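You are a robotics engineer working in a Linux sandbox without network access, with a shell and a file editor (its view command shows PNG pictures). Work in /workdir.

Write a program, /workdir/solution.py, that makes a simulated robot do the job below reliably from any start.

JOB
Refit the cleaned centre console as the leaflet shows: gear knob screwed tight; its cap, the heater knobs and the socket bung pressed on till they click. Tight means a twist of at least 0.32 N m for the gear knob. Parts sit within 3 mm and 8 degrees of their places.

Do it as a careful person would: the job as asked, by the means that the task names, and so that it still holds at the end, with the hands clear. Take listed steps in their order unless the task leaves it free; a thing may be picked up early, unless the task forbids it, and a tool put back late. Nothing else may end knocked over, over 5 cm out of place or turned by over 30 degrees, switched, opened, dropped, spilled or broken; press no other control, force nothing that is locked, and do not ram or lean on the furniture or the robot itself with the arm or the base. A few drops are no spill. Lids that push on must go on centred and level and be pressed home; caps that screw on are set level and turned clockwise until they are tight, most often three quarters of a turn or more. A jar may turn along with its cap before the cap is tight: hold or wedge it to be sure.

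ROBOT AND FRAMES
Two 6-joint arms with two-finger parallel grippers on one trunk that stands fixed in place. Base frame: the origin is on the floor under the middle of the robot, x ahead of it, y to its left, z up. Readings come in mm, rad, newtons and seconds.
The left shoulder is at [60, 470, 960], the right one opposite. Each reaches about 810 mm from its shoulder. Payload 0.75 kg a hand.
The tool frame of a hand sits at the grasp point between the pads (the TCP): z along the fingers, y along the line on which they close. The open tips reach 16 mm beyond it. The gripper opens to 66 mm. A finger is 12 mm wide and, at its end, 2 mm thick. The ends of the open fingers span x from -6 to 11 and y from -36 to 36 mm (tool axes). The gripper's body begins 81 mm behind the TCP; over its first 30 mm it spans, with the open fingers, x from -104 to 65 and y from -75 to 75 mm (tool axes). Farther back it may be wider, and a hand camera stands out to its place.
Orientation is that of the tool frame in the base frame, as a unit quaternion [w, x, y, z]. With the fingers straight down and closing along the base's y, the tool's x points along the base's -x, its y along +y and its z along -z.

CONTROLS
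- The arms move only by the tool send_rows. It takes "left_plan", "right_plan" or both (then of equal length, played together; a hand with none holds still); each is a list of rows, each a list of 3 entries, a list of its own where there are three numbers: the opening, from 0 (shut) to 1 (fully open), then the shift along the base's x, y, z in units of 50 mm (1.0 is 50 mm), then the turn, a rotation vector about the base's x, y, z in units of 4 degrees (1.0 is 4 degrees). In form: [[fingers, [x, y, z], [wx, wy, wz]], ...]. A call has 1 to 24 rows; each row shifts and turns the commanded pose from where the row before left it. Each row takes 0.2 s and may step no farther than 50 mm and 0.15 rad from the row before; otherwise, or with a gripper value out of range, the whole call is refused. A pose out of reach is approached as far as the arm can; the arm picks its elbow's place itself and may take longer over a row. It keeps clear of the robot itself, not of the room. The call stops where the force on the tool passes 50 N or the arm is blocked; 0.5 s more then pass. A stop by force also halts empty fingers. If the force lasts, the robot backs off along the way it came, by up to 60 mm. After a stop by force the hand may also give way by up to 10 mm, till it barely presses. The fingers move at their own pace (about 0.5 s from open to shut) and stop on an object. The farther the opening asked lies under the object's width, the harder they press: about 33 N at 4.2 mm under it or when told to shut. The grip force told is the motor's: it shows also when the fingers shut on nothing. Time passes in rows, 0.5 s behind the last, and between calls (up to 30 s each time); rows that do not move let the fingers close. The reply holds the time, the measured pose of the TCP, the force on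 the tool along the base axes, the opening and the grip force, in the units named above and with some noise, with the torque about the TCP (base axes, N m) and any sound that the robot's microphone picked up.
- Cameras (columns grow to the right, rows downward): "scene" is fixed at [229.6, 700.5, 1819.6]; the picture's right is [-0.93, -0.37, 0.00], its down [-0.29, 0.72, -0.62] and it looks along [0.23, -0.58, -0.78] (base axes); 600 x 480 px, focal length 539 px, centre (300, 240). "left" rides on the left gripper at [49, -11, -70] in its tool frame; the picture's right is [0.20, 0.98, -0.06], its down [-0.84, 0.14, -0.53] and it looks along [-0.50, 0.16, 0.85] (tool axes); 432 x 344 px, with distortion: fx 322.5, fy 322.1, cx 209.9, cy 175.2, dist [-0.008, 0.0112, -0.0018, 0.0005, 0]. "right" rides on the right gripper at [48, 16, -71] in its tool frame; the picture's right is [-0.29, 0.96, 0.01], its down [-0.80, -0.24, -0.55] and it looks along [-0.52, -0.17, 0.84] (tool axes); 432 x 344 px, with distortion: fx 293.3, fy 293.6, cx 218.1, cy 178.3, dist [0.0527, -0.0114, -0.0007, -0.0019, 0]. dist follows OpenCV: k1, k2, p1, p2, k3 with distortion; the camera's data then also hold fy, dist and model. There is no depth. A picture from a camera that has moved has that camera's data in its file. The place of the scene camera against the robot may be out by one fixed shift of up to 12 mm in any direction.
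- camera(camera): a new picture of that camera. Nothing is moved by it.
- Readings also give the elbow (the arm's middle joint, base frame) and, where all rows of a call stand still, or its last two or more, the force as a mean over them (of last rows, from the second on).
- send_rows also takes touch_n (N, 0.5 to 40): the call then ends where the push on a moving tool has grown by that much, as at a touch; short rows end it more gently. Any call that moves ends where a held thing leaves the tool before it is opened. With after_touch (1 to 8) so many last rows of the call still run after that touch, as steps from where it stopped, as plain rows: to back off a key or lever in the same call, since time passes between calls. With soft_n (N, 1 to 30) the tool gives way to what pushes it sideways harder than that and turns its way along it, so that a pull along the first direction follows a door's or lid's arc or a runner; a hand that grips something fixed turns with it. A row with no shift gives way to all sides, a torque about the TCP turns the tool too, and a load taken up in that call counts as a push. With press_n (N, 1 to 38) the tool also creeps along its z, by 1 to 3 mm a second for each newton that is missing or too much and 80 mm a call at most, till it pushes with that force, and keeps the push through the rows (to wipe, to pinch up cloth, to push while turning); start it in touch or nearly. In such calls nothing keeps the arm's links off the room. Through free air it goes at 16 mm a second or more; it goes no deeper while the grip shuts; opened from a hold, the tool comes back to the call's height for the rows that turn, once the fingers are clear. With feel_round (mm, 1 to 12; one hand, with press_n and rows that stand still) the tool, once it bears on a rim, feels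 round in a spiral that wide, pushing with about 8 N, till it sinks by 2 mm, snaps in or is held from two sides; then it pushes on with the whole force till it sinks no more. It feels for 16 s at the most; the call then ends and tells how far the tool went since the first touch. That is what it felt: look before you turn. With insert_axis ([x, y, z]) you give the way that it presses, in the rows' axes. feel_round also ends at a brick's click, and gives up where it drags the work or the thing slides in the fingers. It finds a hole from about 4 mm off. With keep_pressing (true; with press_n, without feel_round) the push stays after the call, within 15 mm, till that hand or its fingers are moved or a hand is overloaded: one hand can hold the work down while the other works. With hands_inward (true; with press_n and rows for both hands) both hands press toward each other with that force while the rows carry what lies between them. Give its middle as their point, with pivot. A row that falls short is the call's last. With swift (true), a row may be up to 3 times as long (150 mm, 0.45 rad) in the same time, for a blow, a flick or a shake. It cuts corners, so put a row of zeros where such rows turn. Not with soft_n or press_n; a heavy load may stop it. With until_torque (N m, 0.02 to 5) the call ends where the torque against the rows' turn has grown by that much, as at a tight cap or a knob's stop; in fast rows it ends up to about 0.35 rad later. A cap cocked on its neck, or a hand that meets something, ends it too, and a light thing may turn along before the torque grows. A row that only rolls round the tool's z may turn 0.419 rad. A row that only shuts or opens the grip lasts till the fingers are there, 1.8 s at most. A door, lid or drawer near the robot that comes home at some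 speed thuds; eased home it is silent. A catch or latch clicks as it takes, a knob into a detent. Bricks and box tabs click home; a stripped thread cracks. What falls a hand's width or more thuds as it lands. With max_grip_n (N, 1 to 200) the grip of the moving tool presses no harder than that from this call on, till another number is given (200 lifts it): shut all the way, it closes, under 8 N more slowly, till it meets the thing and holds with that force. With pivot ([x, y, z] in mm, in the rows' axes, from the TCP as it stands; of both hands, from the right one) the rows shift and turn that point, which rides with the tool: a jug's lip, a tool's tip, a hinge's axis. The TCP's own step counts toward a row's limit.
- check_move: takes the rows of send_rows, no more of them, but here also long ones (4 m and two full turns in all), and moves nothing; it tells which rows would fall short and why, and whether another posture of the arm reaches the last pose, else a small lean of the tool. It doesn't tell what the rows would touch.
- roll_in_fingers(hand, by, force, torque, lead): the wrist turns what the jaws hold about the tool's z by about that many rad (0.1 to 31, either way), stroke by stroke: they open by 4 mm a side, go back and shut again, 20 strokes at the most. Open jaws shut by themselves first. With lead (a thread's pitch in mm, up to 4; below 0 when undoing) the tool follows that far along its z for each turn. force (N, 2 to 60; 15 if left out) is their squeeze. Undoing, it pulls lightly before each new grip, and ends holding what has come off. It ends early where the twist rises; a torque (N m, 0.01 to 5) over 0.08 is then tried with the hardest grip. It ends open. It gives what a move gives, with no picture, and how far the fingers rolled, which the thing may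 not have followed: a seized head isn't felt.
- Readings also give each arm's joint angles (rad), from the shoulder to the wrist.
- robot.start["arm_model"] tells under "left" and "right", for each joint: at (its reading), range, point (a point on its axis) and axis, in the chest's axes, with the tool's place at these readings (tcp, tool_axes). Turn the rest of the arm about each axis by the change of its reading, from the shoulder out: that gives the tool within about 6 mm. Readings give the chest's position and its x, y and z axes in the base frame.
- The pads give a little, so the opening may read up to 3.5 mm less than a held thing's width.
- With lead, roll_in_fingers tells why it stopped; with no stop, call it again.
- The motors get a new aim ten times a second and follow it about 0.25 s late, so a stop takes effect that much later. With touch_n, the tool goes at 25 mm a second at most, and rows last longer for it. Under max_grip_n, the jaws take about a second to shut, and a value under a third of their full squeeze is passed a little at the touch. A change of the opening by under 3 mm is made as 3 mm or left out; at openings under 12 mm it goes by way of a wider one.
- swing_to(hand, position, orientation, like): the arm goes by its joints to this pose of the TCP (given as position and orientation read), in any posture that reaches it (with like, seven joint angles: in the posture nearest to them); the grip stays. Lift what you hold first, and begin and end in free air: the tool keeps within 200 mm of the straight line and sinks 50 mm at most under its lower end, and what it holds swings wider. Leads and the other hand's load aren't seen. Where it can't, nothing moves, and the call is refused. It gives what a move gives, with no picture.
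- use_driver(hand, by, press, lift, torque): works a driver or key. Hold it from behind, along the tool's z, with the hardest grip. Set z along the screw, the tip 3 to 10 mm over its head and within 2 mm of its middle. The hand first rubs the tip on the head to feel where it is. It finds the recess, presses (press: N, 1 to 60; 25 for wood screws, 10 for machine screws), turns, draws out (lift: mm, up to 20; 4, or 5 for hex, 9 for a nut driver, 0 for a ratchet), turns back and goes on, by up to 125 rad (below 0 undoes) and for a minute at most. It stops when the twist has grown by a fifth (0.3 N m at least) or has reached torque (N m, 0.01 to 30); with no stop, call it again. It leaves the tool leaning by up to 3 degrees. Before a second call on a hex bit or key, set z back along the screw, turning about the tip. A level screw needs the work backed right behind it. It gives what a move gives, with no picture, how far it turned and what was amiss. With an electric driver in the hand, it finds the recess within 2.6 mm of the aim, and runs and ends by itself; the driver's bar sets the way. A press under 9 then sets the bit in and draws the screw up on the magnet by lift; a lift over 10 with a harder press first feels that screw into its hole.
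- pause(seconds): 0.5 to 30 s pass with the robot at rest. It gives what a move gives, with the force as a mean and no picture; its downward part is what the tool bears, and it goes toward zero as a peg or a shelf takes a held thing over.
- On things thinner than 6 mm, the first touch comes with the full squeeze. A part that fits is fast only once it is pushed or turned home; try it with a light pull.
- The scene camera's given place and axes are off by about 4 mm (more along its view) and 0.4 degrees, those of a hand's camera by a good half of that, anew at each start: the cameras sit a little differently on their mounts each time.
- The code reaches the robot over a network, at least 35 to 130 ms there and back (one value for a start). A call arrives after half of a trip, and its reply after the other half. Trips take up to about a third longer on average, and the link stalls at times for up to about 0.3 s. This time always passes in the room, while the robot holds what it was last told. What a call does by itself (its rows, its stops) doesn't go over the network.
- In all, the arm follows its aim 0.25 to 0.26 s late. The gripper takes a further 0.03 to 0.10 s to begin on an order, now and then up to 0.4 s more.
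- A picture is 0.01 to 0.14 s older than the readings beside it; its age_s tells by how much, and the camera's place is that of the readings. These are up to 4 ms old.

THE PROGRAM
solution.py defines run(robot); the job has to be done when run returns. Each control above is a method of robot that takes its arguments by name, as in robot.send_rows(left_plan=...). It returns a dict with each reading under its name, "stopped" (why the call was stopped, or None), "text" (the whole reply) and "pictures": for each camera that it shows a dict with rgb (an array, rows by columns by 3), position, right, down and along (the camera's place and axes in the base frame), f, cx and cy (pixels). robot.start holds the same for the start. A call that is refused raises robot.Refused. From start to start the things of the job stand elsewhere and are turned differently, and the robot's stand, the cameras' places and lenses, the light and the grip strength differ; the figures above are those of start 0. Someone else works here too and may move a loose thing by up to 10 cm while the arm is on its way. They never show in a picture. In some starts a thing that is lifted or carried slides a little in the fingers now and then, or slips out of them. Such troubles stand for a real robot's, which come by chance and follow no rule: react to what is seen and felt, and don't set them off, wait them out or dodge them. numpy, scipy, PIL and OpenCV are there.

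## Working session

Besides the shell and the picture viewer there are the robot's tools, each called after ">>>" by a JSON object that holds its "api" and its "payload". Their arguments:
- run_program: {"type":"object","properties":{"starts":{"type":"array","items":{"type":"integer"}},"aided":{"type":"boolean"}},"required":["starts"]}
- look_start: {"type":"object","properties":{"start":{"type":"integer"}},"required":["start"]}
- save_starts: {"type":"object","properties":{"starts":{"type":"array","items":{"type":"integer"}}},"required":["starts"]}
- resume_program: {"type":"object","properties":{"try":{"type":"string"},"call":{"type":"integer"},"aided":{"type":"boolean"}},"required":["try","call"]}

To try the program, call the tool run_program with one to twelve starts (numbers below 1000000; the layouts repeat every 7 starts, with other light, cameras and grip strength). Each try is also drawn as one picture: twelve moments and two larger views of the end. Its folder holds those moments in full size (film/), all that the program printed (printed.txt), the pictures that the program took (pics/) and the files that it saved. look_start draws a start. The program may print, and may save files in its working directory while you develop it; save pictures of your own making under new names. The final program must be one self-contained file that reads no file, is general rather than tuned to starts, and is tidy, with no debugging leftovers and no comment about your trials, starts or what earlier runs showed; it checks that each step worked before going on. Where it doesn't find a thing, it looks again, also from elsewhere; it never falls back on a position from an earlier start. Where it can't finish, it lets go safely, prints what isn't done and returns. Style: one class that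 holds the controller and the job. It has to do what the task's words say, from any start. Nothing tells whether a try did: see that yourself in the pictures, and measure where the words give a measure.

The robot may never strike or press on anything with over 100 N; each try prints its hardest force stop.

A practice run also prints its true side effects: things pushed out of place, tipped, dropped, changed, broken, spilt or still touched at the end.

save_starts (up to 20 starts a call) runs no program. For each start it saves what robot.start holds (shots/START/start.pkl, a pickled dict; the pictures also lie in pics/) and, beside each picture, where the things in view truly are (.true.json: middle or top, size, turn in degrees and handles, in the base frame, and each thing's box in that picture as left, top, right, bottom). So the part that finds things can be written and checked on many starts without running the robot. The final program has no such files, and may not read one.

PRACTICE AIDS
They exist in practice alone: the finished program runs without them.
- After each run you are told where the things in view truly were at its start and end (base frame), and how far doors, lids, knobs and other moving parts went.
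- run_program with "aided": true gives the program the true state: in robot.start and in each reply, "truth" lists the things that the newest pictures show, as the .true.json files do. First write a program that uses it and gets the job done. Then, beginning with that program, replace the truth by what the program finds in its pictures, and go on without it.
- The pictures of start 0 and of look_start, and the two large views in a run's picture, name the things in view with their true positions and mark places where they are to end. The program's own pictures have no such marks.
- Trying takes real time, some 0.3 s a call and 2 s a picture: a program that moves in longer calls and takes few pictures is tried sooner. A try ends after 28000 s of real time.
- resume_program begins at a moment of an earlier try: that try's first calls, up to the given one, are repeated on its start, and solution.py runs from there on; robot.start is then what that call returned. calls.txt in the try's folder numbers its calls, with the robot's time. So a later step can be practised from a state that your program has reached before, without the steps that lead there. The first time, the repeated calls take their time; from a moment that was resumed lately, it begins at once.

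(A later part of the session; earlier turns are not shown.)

```bash
cd /workdir && cat src/n_survey.py
```

```text
    # ------------------------------------------------------------ finding things

    def viewpoint(self, hand, point, distance, turn=0, lean=-15):
        """A pose from which a hand's camera looks at a point, as steeply as the arm's reach allows."""
        balls, blocks, eye = gripper_balls(FULL_GAP), self.obstacles() + [self.bench(40)], self.mount(hand)[:3, 3]
        for extra, lean in itertools.product((0, 60, 150, 300), range(lean, 46, 3)):
            pose = leaning_tool((0, 0, 0), bearing(hand, point) + turn * DEG, lean * DEG)
            pose[:3, 3] = point - carry(pose, eye + unit([20, 0, 0] - eye) * (distance + extra))
            if self.reaches(hand, pose) and self.room(pose, balls, blocks) > 20:
                return pose
        return None

    def look_at(self, hand, point, distance, **how):
        pose = self.viewpoint(hand, point, distance, **how)
        if pose is not None:
            self.travel(hand, pose)
        return self.look(hand)

    def overviews(self, first):
        """The given view and then, one by one, views of the bench's middle from both hands."""
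        yield first
        for y, (hand, shoulder) in itertools.product((0.4, 0.1), SHOULDERS.items()):
            self.travel(hand, leaning_tool((340, y * shoulder[1], 1070), -np.sign(shoulder[1]) * 1.7 * y, 5 * DEG))
            yield self.look(hand)

    def find_console(self, first):
        """Sets the first estimate of the console's place and of the scale."""
        places = grid(BENCH_MIDDLE + CONSOLE_HEIGHT * UP, (180, 300), 7)
        for view in self.overviews(first):
            for yaw in (-90, 90):
                fits = []
                for size in (0.94, 1.0, 1.06):
                    outline, rests = scaled(console_outline, size), [turn_z((yaw + turn) * DEG) for turn in range(-44, 45, 4)]
                    fits += [(fit_edges(view, outline, inverse(view.pose) @ pose, spread(40, 40, 40, 1, 1, 3), (8, 5, 3, 2)), size)
                             for pose in best_places([view], outline, rests, places, 3, 2)]
                fit, size = max(fits, key=lambda item: item[0].count * item[0].support)
                if fit.support > 0.62 and fit.seen > 0.4:
                    pose, gain = settled(view, view.pose @ fit.pose @ shift(z=-CONSOLE_HEIGHT * size), BENCH_MIDDLE[2])
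                    self.first_estimate[30:] = *pose[:3, 3] + CONSOLE_HEIGHT * size * gain * UP, yaw_of(pose), size * gain
                    self.estimate = self.first_estimate.copy()
                    return
        raise RuntimeError("the console was not found")

    def calibrate(self, hand):
        """Looks at the console from several postures, which tells how the arm's readings are off."""
        end = min((-1, 1), key=lambda side: norm(self.on_console(100 * side)[:3, 3] - SHOULDERS[hand]))
        count = 0
        for x, distance, turn, lean, gap in ((130, 230, 0, 0, 66), (150, 150, 50, 0, 44), (150, 150, -50, 0, 66),
                                             (90, 230, 0, 25, 34), (110, 200, 25, 10, 66), (110, 200, -25, 10, 66)):
            self.arms[hand].gap = gap
            point = self.on_console(end * x)[:3, 3]
            count += self.sight_console(self.look_at(hand, point, distance if count else 280, turn=turn, lean=lean))
            if count == 4:
                break
        self.arms[hand].gap = FULL_GAP
        if count < 3:
            raise RuntimeError(f"the {hand} hand's camera could not measure the console")

    def place_scene_camera(self, view):
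        """Corrects the scene camera's pose so that it sees the console where the hands measured it."""
        fit = best_fit(view, scaled(console_outline, self.scale), [inverse(view.pose) @ self.on_console()],
                       spread(30, 30, 20, 0.5, 0.5, 0.7), 40)
        if fit.support > 0.6:
            view.pose = self.on_console() @ inverse(fit.pose)

    def find_leaflet(self, first):
        """The leaflet's pose and scale; from then on the hands keep clear of it."""
        places = grid(self.on_console(0, 0, -CONSOLE_HEIGHT)[:3, 3] + [250, 0, 0], (230, 330), 7)
        rests = [turn_z(yaw * DEG) @ LEAFLET_SLOPE for yaw in range(-134, -45, 4)]
        for view in self.overviews(first):
            fit = max((fit_edges(view, rigid(LEAFLET_EDGES), inverse(view.pose) @ pose, spread(30, 30, 30, 1.5, 3, 2), (8, 6, 4, 2))
                       for pose in best_places([view], rigid(LEAFLET_EDGES), rests, places, 3, 4)), key=lambda f: f.count)
            if fit.support > 0.6 and fit.seen > 0.4:
                pose, size = settled(view, view.pose @ fit.pose, self.table)
                for up in range(0, int(LEAFLET_HEIGHT * size), 25):
                    foot = shift(*carry(pose, (0, up, 0))) @ turn_z(yaw_of(pose))
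                    self.fixtures.append(block(foot @ shift(y=30), (LEAFLET_HALF * size + 3, 30), foot[2, 3] + 20))
                self.screens.append(carry(pose, LEAFLET_EDGES[:, :3] * size))
                return pose, size
        raise RuntimeError("the leaflet was not found")

    def nearer_hands(self, point):
        return sorted(self.arms, key=lambda hand: norm(point - SHOULDERS[hand]))

    def read_leaflet(self, leaflet, size):
        """The colours that the leaflet's view from above shows in the switch holes."""
        middle = shift(*PLAN_MIDDLE * size)
        point, doubt = (leaflet @ middle)[:3, 3], adjoint(middle) @ spread(15, 15, 15, 2, 2, 2) @ adjoint(middle).T
        faces = size * np.array([oblong(x, y, 0, 2.9, 3.5, 0, 1)[:, :3] for x, y in PLAN_SWITCHES])
        for hand, (distance, turn) in itertools.product(self.nearer_hands(point), ((170, 0), (220, -15), (280, 15))):
            view = self.look_at(hand, point, distance, turn=turn, lean=21)
            poses = [inverse(view.pose) @ leaflet @ shift(z=depth) for depth in (0, -10, 10, -20, 20)]
            fit = best_fit(view, scaled(rigid(PLAN_EDGES), size), poses, doubt, 60, 4)
            pixels = project(view, carry(fit.pose, faces))
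            if fit.support > 0.65 and usable(view, pixels).all():
                return np.median(sample(view.rgb, pixels), axis=1)
        raise RuntimeError("the leaflet could not be read")

    def bench_places(self, pitch):
        """Points of the bench round the console where nothing is known to stand."""
        places = carry(self.on_console(z=-CONSOLE_HEIGHT), grid((0, 40, 0), (560, 300), pitch))
        reach = np.min([norm((places - shoulder)[:, :2], axis=1) for shoulder in SHOULDERS.values()], axis=0)
        return places[(reach < 790) & (places[:, 0] > 220) & (block_distances(self.obstacles(), places + UP) > 8 + pitch / 2)]

    def scan(self, hand, point, distance=300, **how):
        """A look round a point, without the leaflet and, unless a part may lie on it, the console; notes bare bench."""
        view = self.look_at(hand, point, distance, **how)
        view.range = 560
        rim = carry(self.on_console(), RIM_EDGES[:, :3] * self.scale)
        body = np.vstack([rim, rim - CONSOLE_HEIGHT * self.scale * UP])
        for screen in self.screens + [body] * (not any(part.lost and part.upset for part in self.parts)):
            blot(view, view.free, carry(inverse(view.pose), screen), 2)
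        red, green, blue = np.moveaxis(view.soft / self.grey(hand), 2, 0)
        places, bare = self.bench_places(10), (green > 0.5) & (green > 0.88 * np.maximum(red, blue))
        self.ground = np.unique(np.vstack([self.ground, places[margins(view, places, [bare])[0] > 10]]), axis=0)
        return view

    def rate(self, views, kind, pose):
        """A thing of some kind near a pose: where exactly it stands, its colour and how well it fits the views."""
        outline, doubt = part_outline(kind, self.scale), doubt_of(kind, spread(4, 4, 1.5, 0.3, 0.3, 8) + toppled(pose) * ASKEW)
        starts = [pose @ turn_z(turn * DEG) for turn in ([0] if kind.round else (0, -5, 5))] + scatter(pose, doubt, 12 * toppled(pose))
        thing, fits = Record(kind=kind, pose=pose, colour=np.zeros(3), score=0), []
        for view in views:
            poses = [inverse(view.pose) @ start for start in starts]
            if usable(view, project(view, poses[0][:3, 3])) and norm(poses[0][:3, 3]) < view.range:
                fits.append((view, best_fit(view, outline, poses, doubt, *((12, 2) if toppled(pose) else (6, 1)), reaches=(4, 2))))
        weights = np.array([fit.seen * (fit.seen > 0.5) * (300 / norm(fit.pose[:3, 3])) ** 2 for _, fit in fits])
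        supports = weights * [fit.support for _, fit in fits]
        if supports.any():
            view, fit = fits[supports.argmax()]
            thing.pose = view.pose @ fit.pose if toppled(pose) else upright(view.pose @ fit.pose)
            thing.score = supports.sum() / (weights.sum() + 0.08) - ODD * toppled(pose)
            thing.colour = np.average([self.colour(view, kind, fit.pose) for view, fit in fits], axis=0, weights=supports)
        return thing

    def candidates(self, views, kind, places, count, upset):
        """The likeliest things of one kind among some places; upset ones may lie any way up."""
        flat = [0] if kind.round else np.arange(-82.5, 90, 15)
        fallen = [(ON_HEAD, flat)] + [(kind.side, range(first, first + 40, 10)) for first in range(0, 360, 40)]
        for tilt, turns in [(ON_FOOT, flat)] + fallen * upset:
            rests = [turn_z(yaw_of(self.on_console()) + turn * DEG) @ self.lying(kind, tilt) for turn in turns]
            for pose in best_places(views, part_outline(kind, self.scale), rests, places, *((3, 3) if tilt else (2, count))):
                yield from (self.rate(views, kind, pose @ turn) for turn in kind.lookalikes)

    def share(self, parts, things):
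        """Pairs of a part and a thing that may be it, each at a spot of its own, such that they match best in all."""
        things, spots = sorted(things, key=lambda thing: -thing.score), {}
        for thing in things:
            spots.setdefault(next(n for n, other in enumerate(things) if self.overlap(thing, other)), []).append(thing)
        choices = [[next((thing for thing in spot if self.may_be(part, thing)), Record(score=0)) for spot in spots.values()]
                   for part in parts]
        gains = np.array([[max(thing.score - POSSIBLE, 0) for thing in row] for row in choices])
        return [(parts[row], choices[row][column]) for row, column in zip(*linear_sum_assignment(-gains)) if gains[row, column]]

    def identify(self, views):
        """Finds lost parts in some views, with a closer look at those in doubt."""
        bench, lost, things = self.bench_places(3.5), [part for part in self.parts if part.lost], []
        deck = np.vstack([carry(self.on_console(z=z), grid((0, 0, 0), CONSOLE_HALF * self.scale, 4)) for z in (0, 12)])
        deck, depth = deck[block_distances(self.obstacles(), deck + 6 * UP) > 5], depth_inside(self.ground, bench)
        for kind in KINDS:
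            upset = [part.upset for part in lost if part.kind is kind]
            places = np.vstack([bench[depth > -80], deck]) if any(upset) else bench[depth > -5]
            places = places[busy(views, places + kind.height * UP, kind.half.max() + 6)] if upset else []
            if len(places):
                things += self.candidates(views, kind, places, 2 * len(upset) + 5, any(upset))
        checked = []
        while doubtful := [thing for _, thing in self.share(lost, things) if thing.score < SURE and id(thing) not in checked]:
            point = doubtful[0].pose[:3, 3]
            views = views + [self.scan(self.nearer_hands(point)[0], point, 200)]
            for thing in [thing for thing in things if self.overlap(thing, doubtful[0])]:
                vars(thing).update(vars(self.rate(views, thing.kind, thing.pose)))
                checked.append(id(thing))
        for part, thing in self.share(lost, [thing for thing in things if thing.score > LIKELY]):
            part.pose, part.lost = thing.pose, False
            part.colour = thing.colour if part.colour is None else part.colour

    def search_bench(self):
        """Looks over the whole bench round the console, then again from other sides, till no part is missing."""
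        for turn in (0, 30, -30):
            views = []
            for hand in self.arms:
                unseen = np.array([place for place in self.bench_places(35) if self.nearer_hands(place)[0] == hand])
                while len(unseen):
                    distances = norm(unseen[:, None] - unseen, axis=2)
                    best = np.maximum(120 - distances, 0).sum(1).argmax()
                    views.append(self.scan(hand, unseen[best], turn=turn))
                    unseen = unseen[(margins(views[-1], unseen + 15 * UP, [True])[0] < 15) & (distances[best] > 60)]
            self.identify(views)
            if not any(part.lost for part in self.parts):
                return

    def search(self, part):
        """Looks for a part that is not where it was: near by at first, then everywhere."""
        point, views = np.array([*part.pose[:2, 3], self.table]), []
        hand = self.nearer_hands(point)[0]
        for offsets in ([(0, 0)], [(0, 70), (70, 0), (0, -70), (-70, 0)]):
            views += [self.scan(hand, point + (x, y, 0)) for x, y in offsets]
            self.identify(views)
            if not part.lost:
                return
        part.upset = True
        self.search_bench()
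        if part.lost:
            raise RuntimeError(f"the {part.name} was not found")

    def survey(self):
        """Calibrates the arms, finds all parts and reads where the switches go."""
        for hand in self.arms:
            self.park(hand)
        overview = make_view(self.robot.camera(camera="scene")["pictures"]["scene"])
        self.find_console(overview)
        for hand in self.arms:
            self.calibrate(hand)
        self.place_scene_camera(overview)
        wanted = self.read_leaflet(*self.find_leaflet(overview))
        self.parts = [Record(step=step, name=kind.name, kind=kind, seat=seat, pose=self.on_console(), colour=None, lost=True,
                             upset=False, fitted=False) for step, parts in enumerate(STEPS) for kind, *seat in parts]
        self.search_bench()
        switches = self.parts[:len(wanted)]
        if any(switch.lost for switch in switches):
            raise RuntimeError("not all switches were found")
        for name, hole, index in zip(COLOUR_NAMES, colour_order(wanted), colour_order([switch.colour for switch in switches])):
            self.parts[hole] = switches[index]
            switches[index].name, switches[index].seat[:2] = name + " switch", SWITCH_HOLES[hole]
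```

>>> {"api": "run_program", "payload": {"starts": [90,97,104,91,92,93,94,95,96,101,102,103], "aided": true}}

```text
start 90: the program ran to its end; ended at 1442 s after 1117 calls; force stops 0; side effects: none; picture: runs/038_start90/film.png
truly, at the start (base frame, mm): centre console middle [533.0, -30.0, 785.0], turned -69.0 degrees; red switch middle [468.0, 206.0, 742.0], turned -73.0 degrees; blue switch middle [380.0, 196.0, 742.0], turned -72.0 degrees; green switch middle [403.0, 279.0, 742.0], turned -90.0 degrees; orange switch middle [320.0, 217.0, 742.0], turned -73.0 degrees; white switch middle [280.0, 336.0, 742.0], turned -113.0 degrees; yellow switch middle [332.0, 343.0, 742.0], turned -44.0 degrees; cup liner middle [410.0, -238.0, 753.0], turned -56.0 degrees; cup liner middle [479.0, -333.0, 753.0], turned -49.0 degrees; coin holder middle [572.0, -411.0, 743.0], turned -46.0 degrees; gear gaiter middle [572.0, -288.0, 755.0], turned -58.0 degrees; gaiter collar middle [668.0, 382.0, 735.0], turned -70.0 degrees; gear knob middle [675.0, -252.0, 752.0], turned -99.0 degrees; knob cap middle [744.0, -391.0, 737.0], turned -107.0 degrees; heater knob middle [523.0, 309.0, 740.0], turned -83.0 degrees; heater knob middle [570.0, 346.0, 740.0], turned -102.0 degrees
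truly, at the end (base frame, mm): centre console middle [533.0, -31.0, 785.0], turned -69.0 degrees; red switch middle [459.0, 52.0, 771.0], turned -69.0 degrees; blue switch middle [496.0, 67.0, 771.0], turned -69.0 degrees; green switch middle [532.0, 81.0, 771.0], turned -69.0 degrees; orange switch middle [511.0, -81.0, 771.0], turned -69.0 degrees; white switch middle [548.0, -67.0, 771.0], turned -69.0 degrees; yellow switch middle [584.0, -53.0, 771.0], turned -69.0 degrees; cup liner middle [535.0, -135.0, 761.0], turned -57.0 degrees; cup liner middle [602.0, -109.0, 761.0], turned -110.0 degrees; coin holder middle [591.0, -178.0, 770.0], turned -69.0 degrees; gear gaiter middle [522.0, 0.0, 792.0], turned -69.0 degrees; gaiter collar middle [522.0, 0.0, 822.0], turned -71.0 degrees; gear knob middle [522.0, 0.0, 848.0], turned 70.0 degrees; knob cap middle [522.0, 0.0, 871.0], turned -63.0 degrees; heater knob middle [433.0, 98.0, 782.0], turned -98.0 degrees; heater knob middle [520.0, 132.0, 782.0], turned -116.0 degrees
real 1572s

start 97: the program ran to its end; ended at 1360 s after 1079 calls; force stops 0; side effects: none; picture: runs/038_start97/film.png
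truly, at the start (base frame, mm): centre console middle [533.0, -30.0, 785.0], turned -69.0 degrees; red switch middle [468.0, 206.0, 742.0], turned -73.0 degrees; blue switch middle [380.0, 196.0, 742.0], turned -72.0 degrees; green switch middle [403.0, 279.0, 742.0], turned -90.0 degrees; orange switch middle [320.0, 217.0, 742.0], turned -73.0 degrees; white switch middle [280.0, 336.0, 742.0], turned -113.0 degrees; yellow switch middle [332.0, 343.0, 742.0], turned -44.0 degrees; cup liner middle [410.0, -238.0, 753.0], turned -56.0 degrees; cup liner middle [479.0, -333.0, 753.0], turned -49.0 degrees; coin holder middle [572.0, -411.0, 743.0], turned -46.0 degrees; gear gaiter middle [572.0, -288.0, 755.0], turned -58.0 degrees; gaiter collar middle [668.0, 382.0, 735.0], turned -70.0 degrees; gear knob middle [675.0, -252.0, 752.0], turned -99.0 degrees; knob cap middle [744.0, -391.0, 737.0], turned -107.0 degrees; heater knob middle [523.0, 309.0, 740.0], turned -83.0 degrees; heater knob middle [570.0, 346.0, 740.0], turned -102.0 degrees
truly, at the end (base frame, mm): centre console middle [537.0, -30.0, 785.0], turned -69.0 degrees; red switch middle [462.0, 53.0, 771.0], turned -69.0 degrees; blue switch middle [498.0, 67.0, 771.0], turned -69.0 degrees; green switch middle [535.0, 81.0, 771.0], turned -69.0 degrees; orange switch middle [514.0, -80.0, 771.0], turned -69.0 degrees; white switch middle [551.0, -66.0, 771.0], turned -69.0 degrees; yellow switch middle [587.0, -52.0, 771.0], turned -69.0 degrees; cup liner middle [605.0, -108.0, 761.0], turned -131.0 degrees; cup liner middle [539.0, -134.0, 761.0], turned -35.0 degrees; coin holder middle [594.0, -177.0, 770.0], turned -69.0 degrees; gear gaiter middle [524.0, 1.0, 792.0], turned -69.0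 degrees; gaiter collar middle [524.0, 0.0, 822.0], turned -70.0 degrees; gear knob middle [525.0, 0.0, 848.0], turned 72.0 degrees; knob cap middle [525.0, 0.0, 871.0], turned -62.0 degrees; heater knob middle [523.0, 133.0, 782.0], turned -98.0 degrees; socket bung middle [480.0, 116.0, 771.0], turned -129.0 degrees
real 1535s

start 104: the program ran to its end; ended at 1495 s after 1146 calls; force stops 0; side effects: none; picture: runs/038_start104/film.png
truly, at the start (base frame, mm): centre console middle [533.0, -30.0, 785.0], turned -69.0 degrees; red switch middle [468.0, 206.0, 742.0], turned -73.0 degrees; blue switch middle [380.0, 196.0, 742.0], turned -72.0 degrees; green switch middle [403.0, 279.0, 742.0], turned -90.0 degrees; orange switch middle [320.0, 217.0, 742.0], turned -73.0 degrees; white switch middle [280.0, 336.0, 742.0], turned -113.0 degrees; yellow switch middle [332.0, 343.0, 742.0], turned -44.0 degrees; cup liner middle [410.0, -238.0, 753.0], turned -56.0 degrees; cup liner middle [479.0, -333.0, 753.0], turned -49.0 degrees; coin holder middle [572.0, -411.0, 743.0], turned -46.0 degrees; gear gaiter middle [572.0, -288.0, 755.0], turned -58.0 degrees; gaiter collar middle [668.0, 382.0, 735.0], turned -70.0 degrees; gear knob middle [675.0, -252.0, 752.0], turned -99.0 degrees; knob cap middle [744.0, -391.0, 737.0], turned -107.0 degrees; heater knob middle [523.0, 309.0, 740.0], turned -83.0 degrees; heater knob middle [570.0, 346.0, 740.0], turned -102.0 degrees
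truly, at the end (base frame, mm): centre console middle [534.0, -29.0, 785.0], turned -69.0 degrees; red switch middle [460.0, 54.0, 771.0], turned -69.0 degrees; blue switch middle [496.0, 68.0, 771.0], turned -69.0 degrees; green switch middle [533.0, 82.0, 771.0], turned -69.0 degrees; orange switch middle [512.0, -80.0, 771.0], turned -69.0 degrees; white switch middle [548.0, -66.0, 771.0], turned -69.0 degrees; yellow switch middle [584.0, -51.0, 771.0], turned -69.0 degrees; cup liner middle [602.0, -108.0, 761.0], turned -132.0 degrees; cup liner middle [536.0, -133.0, 761.0], turned -34.0 degrees; coin holder middle [592.0, -177.0, 770.0], turned -69.0 degrees; gear gaiter middle [522.0, 2.0, 792.0], turned -69.0 degrees; gaiter collar middle [522.0, 1.0, 822.0], turned -71.0 degrees; gear knob middle [522.0, 1.0, 848.0], turned 73.0 degrees; knob cap middle [522.0, 1.0, 871.0], turned -62.0 degrees; heater knob middle [434.0, 100.0, 782.0], turned -99.0 degrees; heater knob middle [521.0, 134.0, 782.0], turned -117.0 degrees
real 1728s

start 91: the program ran to its end; ended at 1550 s after 1217 calls; force stops 0; side effects: none; picture: runs/038_start91/film.png
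truly, at the start (base frame, mm): centre console middle [547.0, -70.0, 805.0], turned -80.0 degrees; red switch middle [545.0, 271.0, 755.0], turned -105.0 degrees; blue switch middle [446.0, 196.0, 755.0], turned -82.0 degrees; yellow switch middle [451.0, 373.0, 755.0], turned -102.0 degrees; orange switch middle [515.0, 212.0, 755.0], turned -132.0 degrees; green switch middle [519.0, 332.0, 755.0], turned -91.0 degrees; white switch middle [487.0, 259.0, 755.0], turned -85.0 degrees; cup liner middle [488.0, -359.0, 767.0], turned -78.0 degrees; cup liner middle [411.0, -478.0, 767.0], turned -82.0 degrees; coin holder middle [538.0, -497.0, 757.0], turned -74.0 degrees; gear gaiter middle [605.0, -371.0, 771.0], turned -100.0 degrees; gaiter collar middle [746.0, 319.0, 747.0], turned -89.0 degrees; gear knob middle [731.0, -341.0, 766.0], turned -93.0 degrees; knob cap middle [705.0, -502.0, 749.0], turned -100.0 degrees; heater knob middle [642.0, 216.0, 752.0], turned -97.0 degrees; heater knob middle [620.0, 314.0, 752.0], turned -83.0 degrees
truly, at the end (base frame, mm): centre console middle [551.0, -71.0, 805.0], turned -80.0 degrees; red switch middle [486.0, 40.0, 789.0], turned -80.0 degrees; blue switch middle [530.0, 48.0, 789.0], turned -80.0 degrees; yellow switch middle [575.0, 55.0, 789.0], turned -80.0 degrees; orange switch middle [514.0, -123.0, 789.0], turned -80.0 degrees; green switch middle [559.0, -115.0, 789.0], turned -80.0 degrees; white switch middle [603.0, -107.0, 789.0], turned -80.0 degrees; cup liner middle [611.0, -175.0, 777.0], turned 12.0 degrees; cup liner middle [529.0, -190.0, 777.0], turned -52.0 degrees; coin holder middle [583.0, -252.0, 788.0], turned -80.0 degrees; gear gaiter middle [545.0, -33.0, 813.0], turned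 -80.0 degrees; gaiter collar middle [544.0, -34.0, 847.0], turned -118.0 degrees; gear knob middle [544.0, -34.0, 877.0], turned -176.0 degrees; knob cap middle [544.0, -34.0, 904.0], turned -40.0 degrees; heater knob middle [573.0, 117.0, 801.0], turned -113.0 degrees; heater knob middle [467.0, 98.0, 801.0], turned -113.0 degrees
real 1696s

start 92: the program ran to its end; ended at 635 s after 482 calls; force stops 0; side effects: none; picture: runs/038_start92/film.png
truly, at the start (base frame, mm): centre console middle [504.0, -127.0, 789.0], turned -76.0 degrees; red switch middle [351.0, 226.0, 743.0], turned -100.0 degrees; blue switch middle [277.0, 12.0, 743.0], turned -88.0 degrees; yellow switch middle [360.0, 342.0, 743.0], turned -91.0 degrees; orange switch middle [253.0, 59.0, 743.0], turned -126.0 degrees; green switch middle [316.0, 84.0, 743.0], turned -124.0 degrees; white switch middle [307.0, 281.0, 743.0], turned -97.0 degrees; cup liner middle [373.0, -375.0, 754.0], turned -84.0 degrees; cup liner middle [423.0, -473.0, 754.0], turned -51.0 degrees; coin holder middle [608.0, -531.0, 744.0], turned -64.0 degrees; gear gaiter middle [548.0, -406.0, 757.0], turned -70.0 degrees; gaiter collar middle [599.0, 325.0, 735.0], turned -51.0 degrees; gear knob middle [723.0, -258.0, 753.0], turned -103.0 degrees; knob cap middle [722.0, -393.0, 738.0], turned -93.0 degrees; heater knob middle [429.0, 133.0, 740.0], turned -87.0 degrees; heater knob middle [446.0, 207.0, 740.0], turned -114.0 degrees
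truly, at the end (base frame, mm): centre console middle [504.0, -132.0, 789.0], turned -77.0 degrees; red switch middle [439.0, -33.0, 774.0], turned -78.0 degrees; blue switch middle [480.0, -24.0, 774.0], turned -77.0 degrees; yellow switch middle [520.0, -16.0, 774.0], turned -77.0 degrees; orange switch middle [472.0, -181.0, 785.0], turned -47.0 degrees; green switch middle [512.0, -172.0, 774.0], turned -77.0 degrees; white switch middle [553.0, -163.0, 774.0], turned -78.0 degrees; cup liner middle [373.0, -375.0, 754.0], turned -84.0 degrees; cup liner middle [423.0, -473.0, 754.0], turned -51.0 degrees; coin holder middle [608.0, -531.0, 744.0], turned -64.0 degrees; gear gaiter middle [548.0, -406.0, 757.0], turned -70.0 degrees; gaiter collar middle [599.0, 325.0, 735.0], turned -51.0 degrees; gear knob middle [723.0, -258.0, 753.0], turned -103.0 degrees; knob cap middle [722.0, -393.0, 738.0], turned -93.0 degrees; heater knob middle [429.0, 133.0, 740.0], turned -87.0 degrees; heater knob middle [446.0, 207.0, 740.0], turned -114.0 degrees
Stopped because the orange switch would not go home. Not fitted: orange switch, socket bung, heater knob, heater knob, cup liner, cup liner, coin holder, gaiter, collar, gear knob, knob cap.
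real 557s

start 93: the program ran to its end; ended at 1513 s after 1222 calls; force stops 0; side effects: none; picture: runs/038_start93/film.png
truly, at the start (base frame, mm): centre console middle [584.0, -61.0, 803.0], turned -88.0 degrees; red switch middle [415.0, 225.0, 755.0], turned -100.0 degrees; blue switch middle [364.0, 31.0, 755.0], turned -50.0 degrees; white switch middle [478.0, 332.0, 755.0], turned -52.0 degrees; orange switch middle [317.0, 90.0, 755.0], turned -109.0 degrees; yellow switch middle [420.0, 319.0, 755.0], turned -87.0 degrees; green switch middle [309.0, 242.0, 755.0], turned -79.0 degrees; cup liner middle [477.0, -387.0, 766.0], turned -85.0 degrees; cup liner middle [543.0, -533.0, 766.0], turned -80.0 degrees; coin holder middle [662.0, -495.0, 756.0], turned -74.0 degrees; gear gaiter middle [602.0, -405.0, 769.0], turned -73.0 degrees; gaiter collar middle [681.0, 296.0, 746.0], turned -103.0 degrees; gear knob middle [743.0, -304.0, 765.0], turned -68.0 degrees; knob cap middle [673.0, -346.0, 749.0], turned -90.0 degrees; heater knob middle [557.0, 239.0, 751.0], turned -44.0 degrees; heater knob middle [475.0, 240.0, 751.0], turned -80.0 degrees
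truly, at the end (base frame, mm): centre console middle [586.0, -62.0, 803.0], turned -88.0 degrees; red switch middle [539.0, 56.0, 787.0], turned -88.0 degrees; blue switch middle [582.0, 56.0, 787.0], turned -88.0 degrees; white switch middle [627.0, 58.0, 787.0], turned -88.0 degrees; orange switch middle [543.0, -107.0, 787.0], turned -88.0 degrees; yellow switch middle [587.0, -106.0, 787.0], turned -88.0 degrees; green switch middle [631.0, -105.0, 787.0], turned -88.0 degrees; cup liner middle [630.0, -171.0, 776.0], turned 5.0 degrees; cup liner middle [549.0, -174.0, 776.0], turned -36.0 degrees; coin holder middle [592.0, -241.0, 786.0], turned -88.0 degrees; gear gaiter middle [585.0, -24.0, 811.0], turned -88.0 degrees; gaiter collar middle [584.0, -25.0, 844.0], turned -89.0 degrees; gear knob middle [585.0, -25.0, 874.0], turned -177.0 degrees; knob cap middle [585.0, -25.0, 901.0], turned -106.0 degrees; heater knob middle [528.0, 114.0, 799.0], turned -59.0 degrees; socket bung middle [581.0, 116.0, 787.0], turned -104.0 degrees
real 1695s

start 94: the program ran to its end; ended at 1642 s after 1247 calls; force stops 0; side effects: none; picture: runs/038_start94/film.png
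truly, at the start (base frame, mm): centre console middle [522.0, -181.0, 791.0], turned -97.0 degrees; red switch middle [495.0, 214.0, 748.0], turned -105.0 degrees; blue switch middle [420.0, 96.0, 748.0], turned -105.0 degrees; green switch middle [418.0, 150.0, 748.0], turned -90.0 degrees; orange switch middle [513.0, 100.0, 748.0], turned -92.0 degrees; yellow switch middle [481.0, 318.0, 748.0], turned -94.0 degrees; white switch middle [617.0, 313.0, 748.0], turned -129.0 degrees; cup liner middle [369.0, -329.0, 758.0], turned -71.0 degrees; cup liner middle [361.0, -419.0, 758.0], turned -81.0 degrees; coin holder middle [512.0, -556.0, 749.0], turned -101.0 degrees; gear gaiter middle [470.0, -457.0, 761.0], turned -87.0 degrees; gaiter collar middle [740.0, 256.0, 740.0], turned -99.0 degrees; gear knob middle [625.0, -442.0, 757.0], turned -112.0 degrees; knob cap middle [726.0, -423.0, 742.0], turned -79.0 degrees; heater knob middle [550.0, 194.0, 745.0], turned -93.0 degrees; heater knob middle [550.0, 248.0, 745.0], turned -77.0 degrees
truly, at the end (base frame, mm): centre console middle [521.0, -182.0, 791.0], turned -95.0 degrees; red switch middle [491.0, -73.0, 777.0], turned -95.0 degrees; blue switch middle [531.0, -77.0, 777.0], turned -95.0 degrees; green switch middle [570.0, -80.0, 777.0], turned -95.0 degrees; orange switch middle [478.0, -218.0, 777.0], turned -95.0 degrees; yellow switch middle [518.0, -221.0, 777.0], turned -95.0 degrees; cup liner middle [476.0, -277.0, 768.0], turned -69.0 degrees; cup liner middle [548.0, -284.0, 767.0], turned -64.0 degrees; coin holder middle [507.0, -342.0, 776.0], turned -96.0 degrees; gear gaiter middle [525.0, -148.0, 798.0], turned -95.0 degrees; gaiter collar middle [524.0, -149.0, 828.0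], turned -81.0 degrees; gear knob middle [524.0, -149.0, 855.0], turned 154.0 degrees; knob cap middle [524.0, -149.0, 878.0], turned -47.0 degrees; heater knob middle [583.0, -28.0, 788.0], turned 178.0 degrees; heater knob middle [488.0, -19.0, 788.0], turned -165.0 degrees; socket bung middle [536.0, -23.0, 777.0], turned -126.0 degrees
real 1671s

start 95: the program ran to its end; ended at 1611 s after 1295 calls; force stops 0; side effects: none; picture: runs/038_start95/film.png
truly, at the start (base frame, mm): centre console middle [521.0, -13.0, 800.0], turned -101.0 degrees; red switch middle [483.0, 301.0, 755.0], turned -80.0 degrees; blue switch middle [365.0, 231.0, 755.0], turned -118.0 degrees; green switch middle [384.0, 312.0, 755.0], turned -123.0 degrees; orange switch middle [415.0, 217.0, 755.0], turned -96.0 degrees; white switch middle [503.0, 344.0, 755.0], turned -81.0 degrees; yellow switch middle [414.0, 414.0, 755.0], turned -79.0 degrees; cup liner middle [493.0, -314.0, 766.0], turned -74.0 degrees; cup liner middle [506.0, -438.0, 766.0], turned -46.0 degrees; coin holder middle [619.0, -435.0, 756.0], turned -90.0 degrees; gear gaiter middle [587.0, -311.0, 769.0], turned -81.0 degrees; gaiter collar middle [647.0, 392.0, 747.0], turned -94.0 degrees; gear knob middle [686.0, -283.0, 765.0], turned -115.0 degrees; knob cap middle [675.0, -363.0, 750.0], turned -101.0 degrees; heater knob middle [678.0, 161.0, 752.0], turned -48.0 degrees; heater knob middle [586.0, 262.0, 752.0], turned -66.0 degrees
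truly, at the end (base frame, mm): centre console middle [523.0, -12.0, 800.0], turned -101.0 degrees; red switch middle [505.0, 102.0, 785.0], turned -101.0 degrees; blue switch middle [545.0, 94.0, 785.0], turned -101.0 degrees; green switch middle [585.0, 86.0, 785.0], turned -101.0 degrees; orange switch middle [476.0, -45.0, 785.0], turned -101.0 degrees; white switch middle [516.0, -52.0, 785.0], turned -101.0 degrees; yellow switch middle [556.0, -60.0, 785.0], turned -101.0 degrees; cup liner middle [540.0, -119.0, 775.0], turned -59.0 degrees; cup liner middle [467.0, -105.0, 774.0], turned -16.0 degrees; coin holder middle [492.0, -173.0, 784.0], turned -101.0 degrees; gear gaiter middle [531.0, 21.0, 806.0], turned -101.0 degrees; gaiter collar middle [530.0, 21.0, 837.0], turned -81.0 degrees; gear knob middle [530.0, 21.0, 864.0], turned 79.0 degrees; knob cap middle [530.0, 21.0, 889.0], turned -116.0 degrees; heater knob middle [602.0, 138.0, 796.0], turned -87.0 degrees; heater knob middle [507.0, 157.0, 796.0], turned -61.0 degrees
real 1902s

start 96: the program ran to its end; ended at 1482 s after 1162 calls; force stops 0; side effects: none; picture: runs/038_start96/film.png
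truly, at the start (base frame, mm): centre console middle [497.0, -20.0, 805.0], turned -91.0 degrees; red switch middle [423.0, 317.0, 761.0], turned -93.0 degrees; blue switch middle [360.0, 195.0, 761.0], turned -85.0 degrees; green switch middle [377.0, 373.0, 761.0], turned -73.0 degrees; orange switch middle [449.0, 256.0, 761.0], turned -83.0 degrees; white switch middle [461.0, 412.0, 761.0], turned -102.0 degrees; yellow switch middle [384.0, 453.0, 761.0], turned -110.0 degrees; cup liner middle [435.0, -297.0, 771.0], turned -97.0 degrees; cup liner middle [437.0, -403.0, 771.0], turned -79.0 degrees; coin holder middle [589.0, -416.0, 762.0], turned -103.0 degrees; gear gaiter middle [558.0, -323.0, 774.0], turned -76.0 degrees; gaiter collar middle [618.0, 451.0, 753.0], turned -57.0 degrees; gear knob middle [665.0, -291.0, 770.0], turned -88.0 degrees; knob cap middle [733.0, -366.0, 755.0], turned -99.0 degrees; heater knob middle [541.0, 326.0, 758.0], turned -88.0 degrees; heater knob middle [541.0, 407.0, 758.0], turned -66.0 degrees
truly, at the end (base frame, mm): centre console middle [497.0, -21.0, 805.0], turned -91.0 degrees; red switch middle [458.0, 88.0, 791.0], turned -91.0 degrees; green switch middle [539.0, 87.0, 791.0], turned -91.0 degrees; orange switch middle [456.0, -61.0, 791.0], turned -91.0 degrees; white switch middle [496.0, -62.0, 791.0], turned -91.0 degrees; yellow switch middle [537.0, -62.0, 791.0], turned -91.0 degrees; cup liner middle [532.0, -124.0, 780.0], turned -81.0 degrees; cup liner middle [457.0, -122.0, 780.0], turned -49.0 degrees; coin holder middle [495.0, -187.0, 790.0], turned -91.0 degrees; gear gaiter middle [498.0, 13.0, 812.0], turned -91.0 degrees; gaiter collar middle [498.0, 13.0, 843.0], turned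 -146.0 degrees; gear knob middle [497.0, 13.0, 870.0], turned -119.0 degrees; knob cap middle [497.0, 13.0, 895.0], turned -51.0 degrees; heater knob middle [450.0, 143.0, 802.0], turned -98.0 degrees; heater knob middle [548.0, 141.0, 802.0], turned -96.0 degrees; socket bung middle [499.0, 142.0, 791.0], turned -78.0 degrees
real 1654s

start 101: the program ran to its end; ended at 1682 s after 1247 calls; force stops 0; side effects: none; picture: runs/038_start101/film.png
truly, at the start (base frame, mm): centre console middle [522.0, -181.0, 791.0], turned -97.0 degrees; red switch middle [495.0, 214.0, 748.0], turned -105.0 degrees; blue switch middle [420.0, 96.0, 748.0], turned -105.0 degrees; green switch middle [418.0, 150.0, 748.0], turned -90.0 degrees; orange switch middle [513.0, 100.0, 748.0], turned -92.0 degrees; yellow switch middle [481.0, 318.0, 748.0], turned -94.0 degrees; white switch middle [617.0, 313.0, 748.0], turned -129.0 degrees; cup liner middle [369.0, -329.0, 758.0], turned -71.0 degrees; cup liner middle [361.0, -419.0, 758.0], turned -81.0 degrees; coin holder middle [512.0, -556.0, 749.0], turned -101.0 degrees; gear gaiter middle [470.0, -457.0, 761.0], turned -87.0 degrees; gaiter collar middle [740.0, 256.0, 740.0], turned -99.0 degrees; gear knob middle [625.0, -442.0, 757.0], turned -112.0 degrees; knob cap middle [726.0, -423.0, 742.0], turned -79.0 degrees; heater knob middle [550.0, 194.0, 745.0], turned -93.0 degrees; heater knob middle [550.0, 248.0, 745.0], turned -77.0 degrees
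truly, at the end (base frame, mm): centre console middle [512.0, -177.0, 791.0], turned -99.0 degrees; red switch middle [490.0, -66.0, 777.0], turned -99.0 degrees; blue switch middle [529.0, -72.0, 777.0], turned -99.0 degrees; green switch middle [567.0, -78.0, 777.0], turned -99.0 degrees; orange switch middle [467.0, -210.0, 777.0], turned -99.0 degrees; yellow switch middle [507.0, -216.0, 777.0], turned -99.0 degrees; white switch middle [545.0, -222.0, 777.0], turned -99.0 degrees; cup liner middle [462.0, -270.0, 767.0], turned -72.0 degrees; cup liner middle [533.0, -281.0, 767.0], turned -68.0 degrees; coin holder middle [489.0, -335.0, 776.0], turned -99.0 degrees; gear gaiter middle [518.0, -144.0, 798.0], turned -99.0 degrees; gaiter collar middle [518.0, -144.0, 828.0], turned -101.0 degrees; gear knob middle [517.0, -144.0, 855.0], turned 155.0 degrees; knob cap middle [517.0, -144.0, 878.0], turned -35.0 degrees; heater knob middle [583.0, -27.0, 788.0], turned 174.0 degrees; heater knob middle [490.0, -12.0, 788.0], turned -170.0 degrees
real 1735s

start 102: the program ran to its end; ended at 1610 s after 1233 calls; force stops 0; side effects: none; picture: runs/038_start102/film.png
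truly, at the start (base frame, mm): centre console middle [521.0, -13.0, 800.0], turned -101.0 degrees; red switch middle [483.0, 301.0, 755.0], turned -80.0 degrees; blue switch middle [365.0, 231.0, 755.0], turned -118.0 degrees; green switch middle [384.0, 312.0, 755.0], turned -123.0 degrees; orange switch middle [415.0, 217.0, 755.0], turned -96.0 degrees; white switch middle [503.0, 344.0, 755.0], turned -81.0 degrees; yellow switch middle [414.0, 414.0, 755.0], turned -79.0 degrees; cup liner middle [493.0, -314.0, 766.0], turned -74.0 degrees; cup liner middle [506.0, -438.0, 766.0], turned -46.0 degrees; coin holder middle [619.0, -435.0, 756.0], turned -90.0 degrees; gear gaiter middle [587.0, -311.0, 769.0], turned -81.0 degrees; gaiter collar middle [647.0, 392.0, 747.0], turned -94.0 degrees; gear knob middle [686.0, -283.0, 765.0], turned -115.0 degrees; knob cap middle [675.0, -363.0, 750.0], turned -101.0 degrees; heater knob middle [678.0, 161.0, 752.0], turned -48.0 degrees; heater knob middle [586.0, 262.0, 752.0], turned -66.0 degrees
truly, at the end (base frame, mm): centre console middle [530.0, -16.0, 800.0], turned -103.0 degrees; red switch middle [516.0, 99.0, 785.0], turned -104.0 degrees; blue switch middle [556.0, 90.0, 785.0], turned -104.0 degrees; green switch middle [595.0, 80.0, 785.0], turned -103.0 degrees; orange switch middle [482.0, -46.0, 785.0], turned -103.0 degrees; white switch middle [522.0, -55.0, 785.0], turned -103.0 degrees; yellow switch middle [561.0, -64.0, 785.0], turned -103.0 degrees; cup liner middle [543.0, -123.0, 775.0], turned -62.0 degrees; cup liner middle [472.0, -106.0, 775.0], turned -19.0 degrees; coin holder middle [494.0, -175.0, 784.0], turned -103.0 degrees; gear gaiter middle [538.0, 17.0, 806.0],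 turned -104.0 degrees; gaiter collar middle [539.0, 17.0, 837.0], turned -83.0 degrees; gear knob middle [538.0, 17.0, 864.0], turned 76.0 degrees; knob cap middle [538.0, 17.0, 889.0], turned -103.0 degrees; heater knob middle [615.0, 131.0, 796.0], turned -92.0 degrees; heater knob middle [521.0, 154.0, 796.0], turned -85.0 degrees
real 1817s

start 103: the program ran to its end; ended at 1511 s after 1177 calls; force stops 0; side effects: none; picture: runs/038_start103/film.png
truly, at the start (base frame, mm): centre console middle [497.0, -20.0, 805.0], turned -91.0 degrees; red switch middle [423.0, 317.0, 761.0], turned -93.0 degrees; blue switch middle [360.0, 195.0, 761.0], turned -85.0 degrees; green switch middle [377.0, 373.0, 761.0], turned -73.0 degrees; orange switch middle [449.0, 256.0, 761.0], turned -83.0 degrees; white switch middle [461.0, 412.0, 761.0], turned -102.0 degrees; yellow switch middle [384.0, 453.0, 761.0], turned -110.0 degrees; cup liner middle [435.0, -297.0, 771.0], turned -97.0 degrees; cup liner middle [437.0, -403.0, 771.0], turned -79.0 degrees; coin holder middle [589.0, -416.0, 762.0], turned -103.0 degrees; gear gaiter middle [558.0, -323.0, 774.0], turned -76.0 degrees; gaiter collar middle [618.0, 451.0, 753.0], turned -57.0 degrees; gear knob middle [665.0, -291.0, 770.0], turned -88.0 degrees; knob cap middle [733.0, -366.0, 755.0], turned -99.0 degrees; heater knob middle [541.0, 326.0, 758.0], turned -88.0 degrees; heater knob middle [541.0, 407.0, 758.0], turned -66.0 degrees
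truly, at the end (base frame, mm): centre console middle [497.0, -21.0, 805.0], turned -91.0 degrees; red switch middle [458.0, 88.0, 791.0], turned -91.0 degrees; blue switch middle [498.0, 87.0, 791.0], turned -91.0 degrees; green switch middle [539.0, 87.0, 791.0], turned -91.0 degrees; orange switch middle [455.0, -61.0, 791.0], turned -91.0 degrees; white switch middle [496.0, -61.0, 791.0], turned -91.0 degrees; yellow switch middle [536.0, -62.0, 791.0], turned -91.0 degrees; cup liner middle [458.0, -122.0, 782.0], turned -81.0 degrees; cup liner middle [531.0, -124.0, 781.0], turned -50.0 degrees; coin holder middle [494.0, -185.0, 790.0], turned -91.0 degrees; gear gaiter middle [497.0, 14.0, 812.0], turned -91.0 degrees; gaiter collar middle [497.0, 13.0, 843.0], turned -149.0 degrees; gear knob middle [497.0, 13.0, 870.0], turned -117.0 degrees; knob cap middle [497.0, 13.0, 895.0], turned -54.0 degrees; heater knob middle [451.0, 143.0, 802.0], turned -104.0 degrees; heater knob middle [548.0, 141.0, 802.0], turned -96.0 degrees
real 1620s
```

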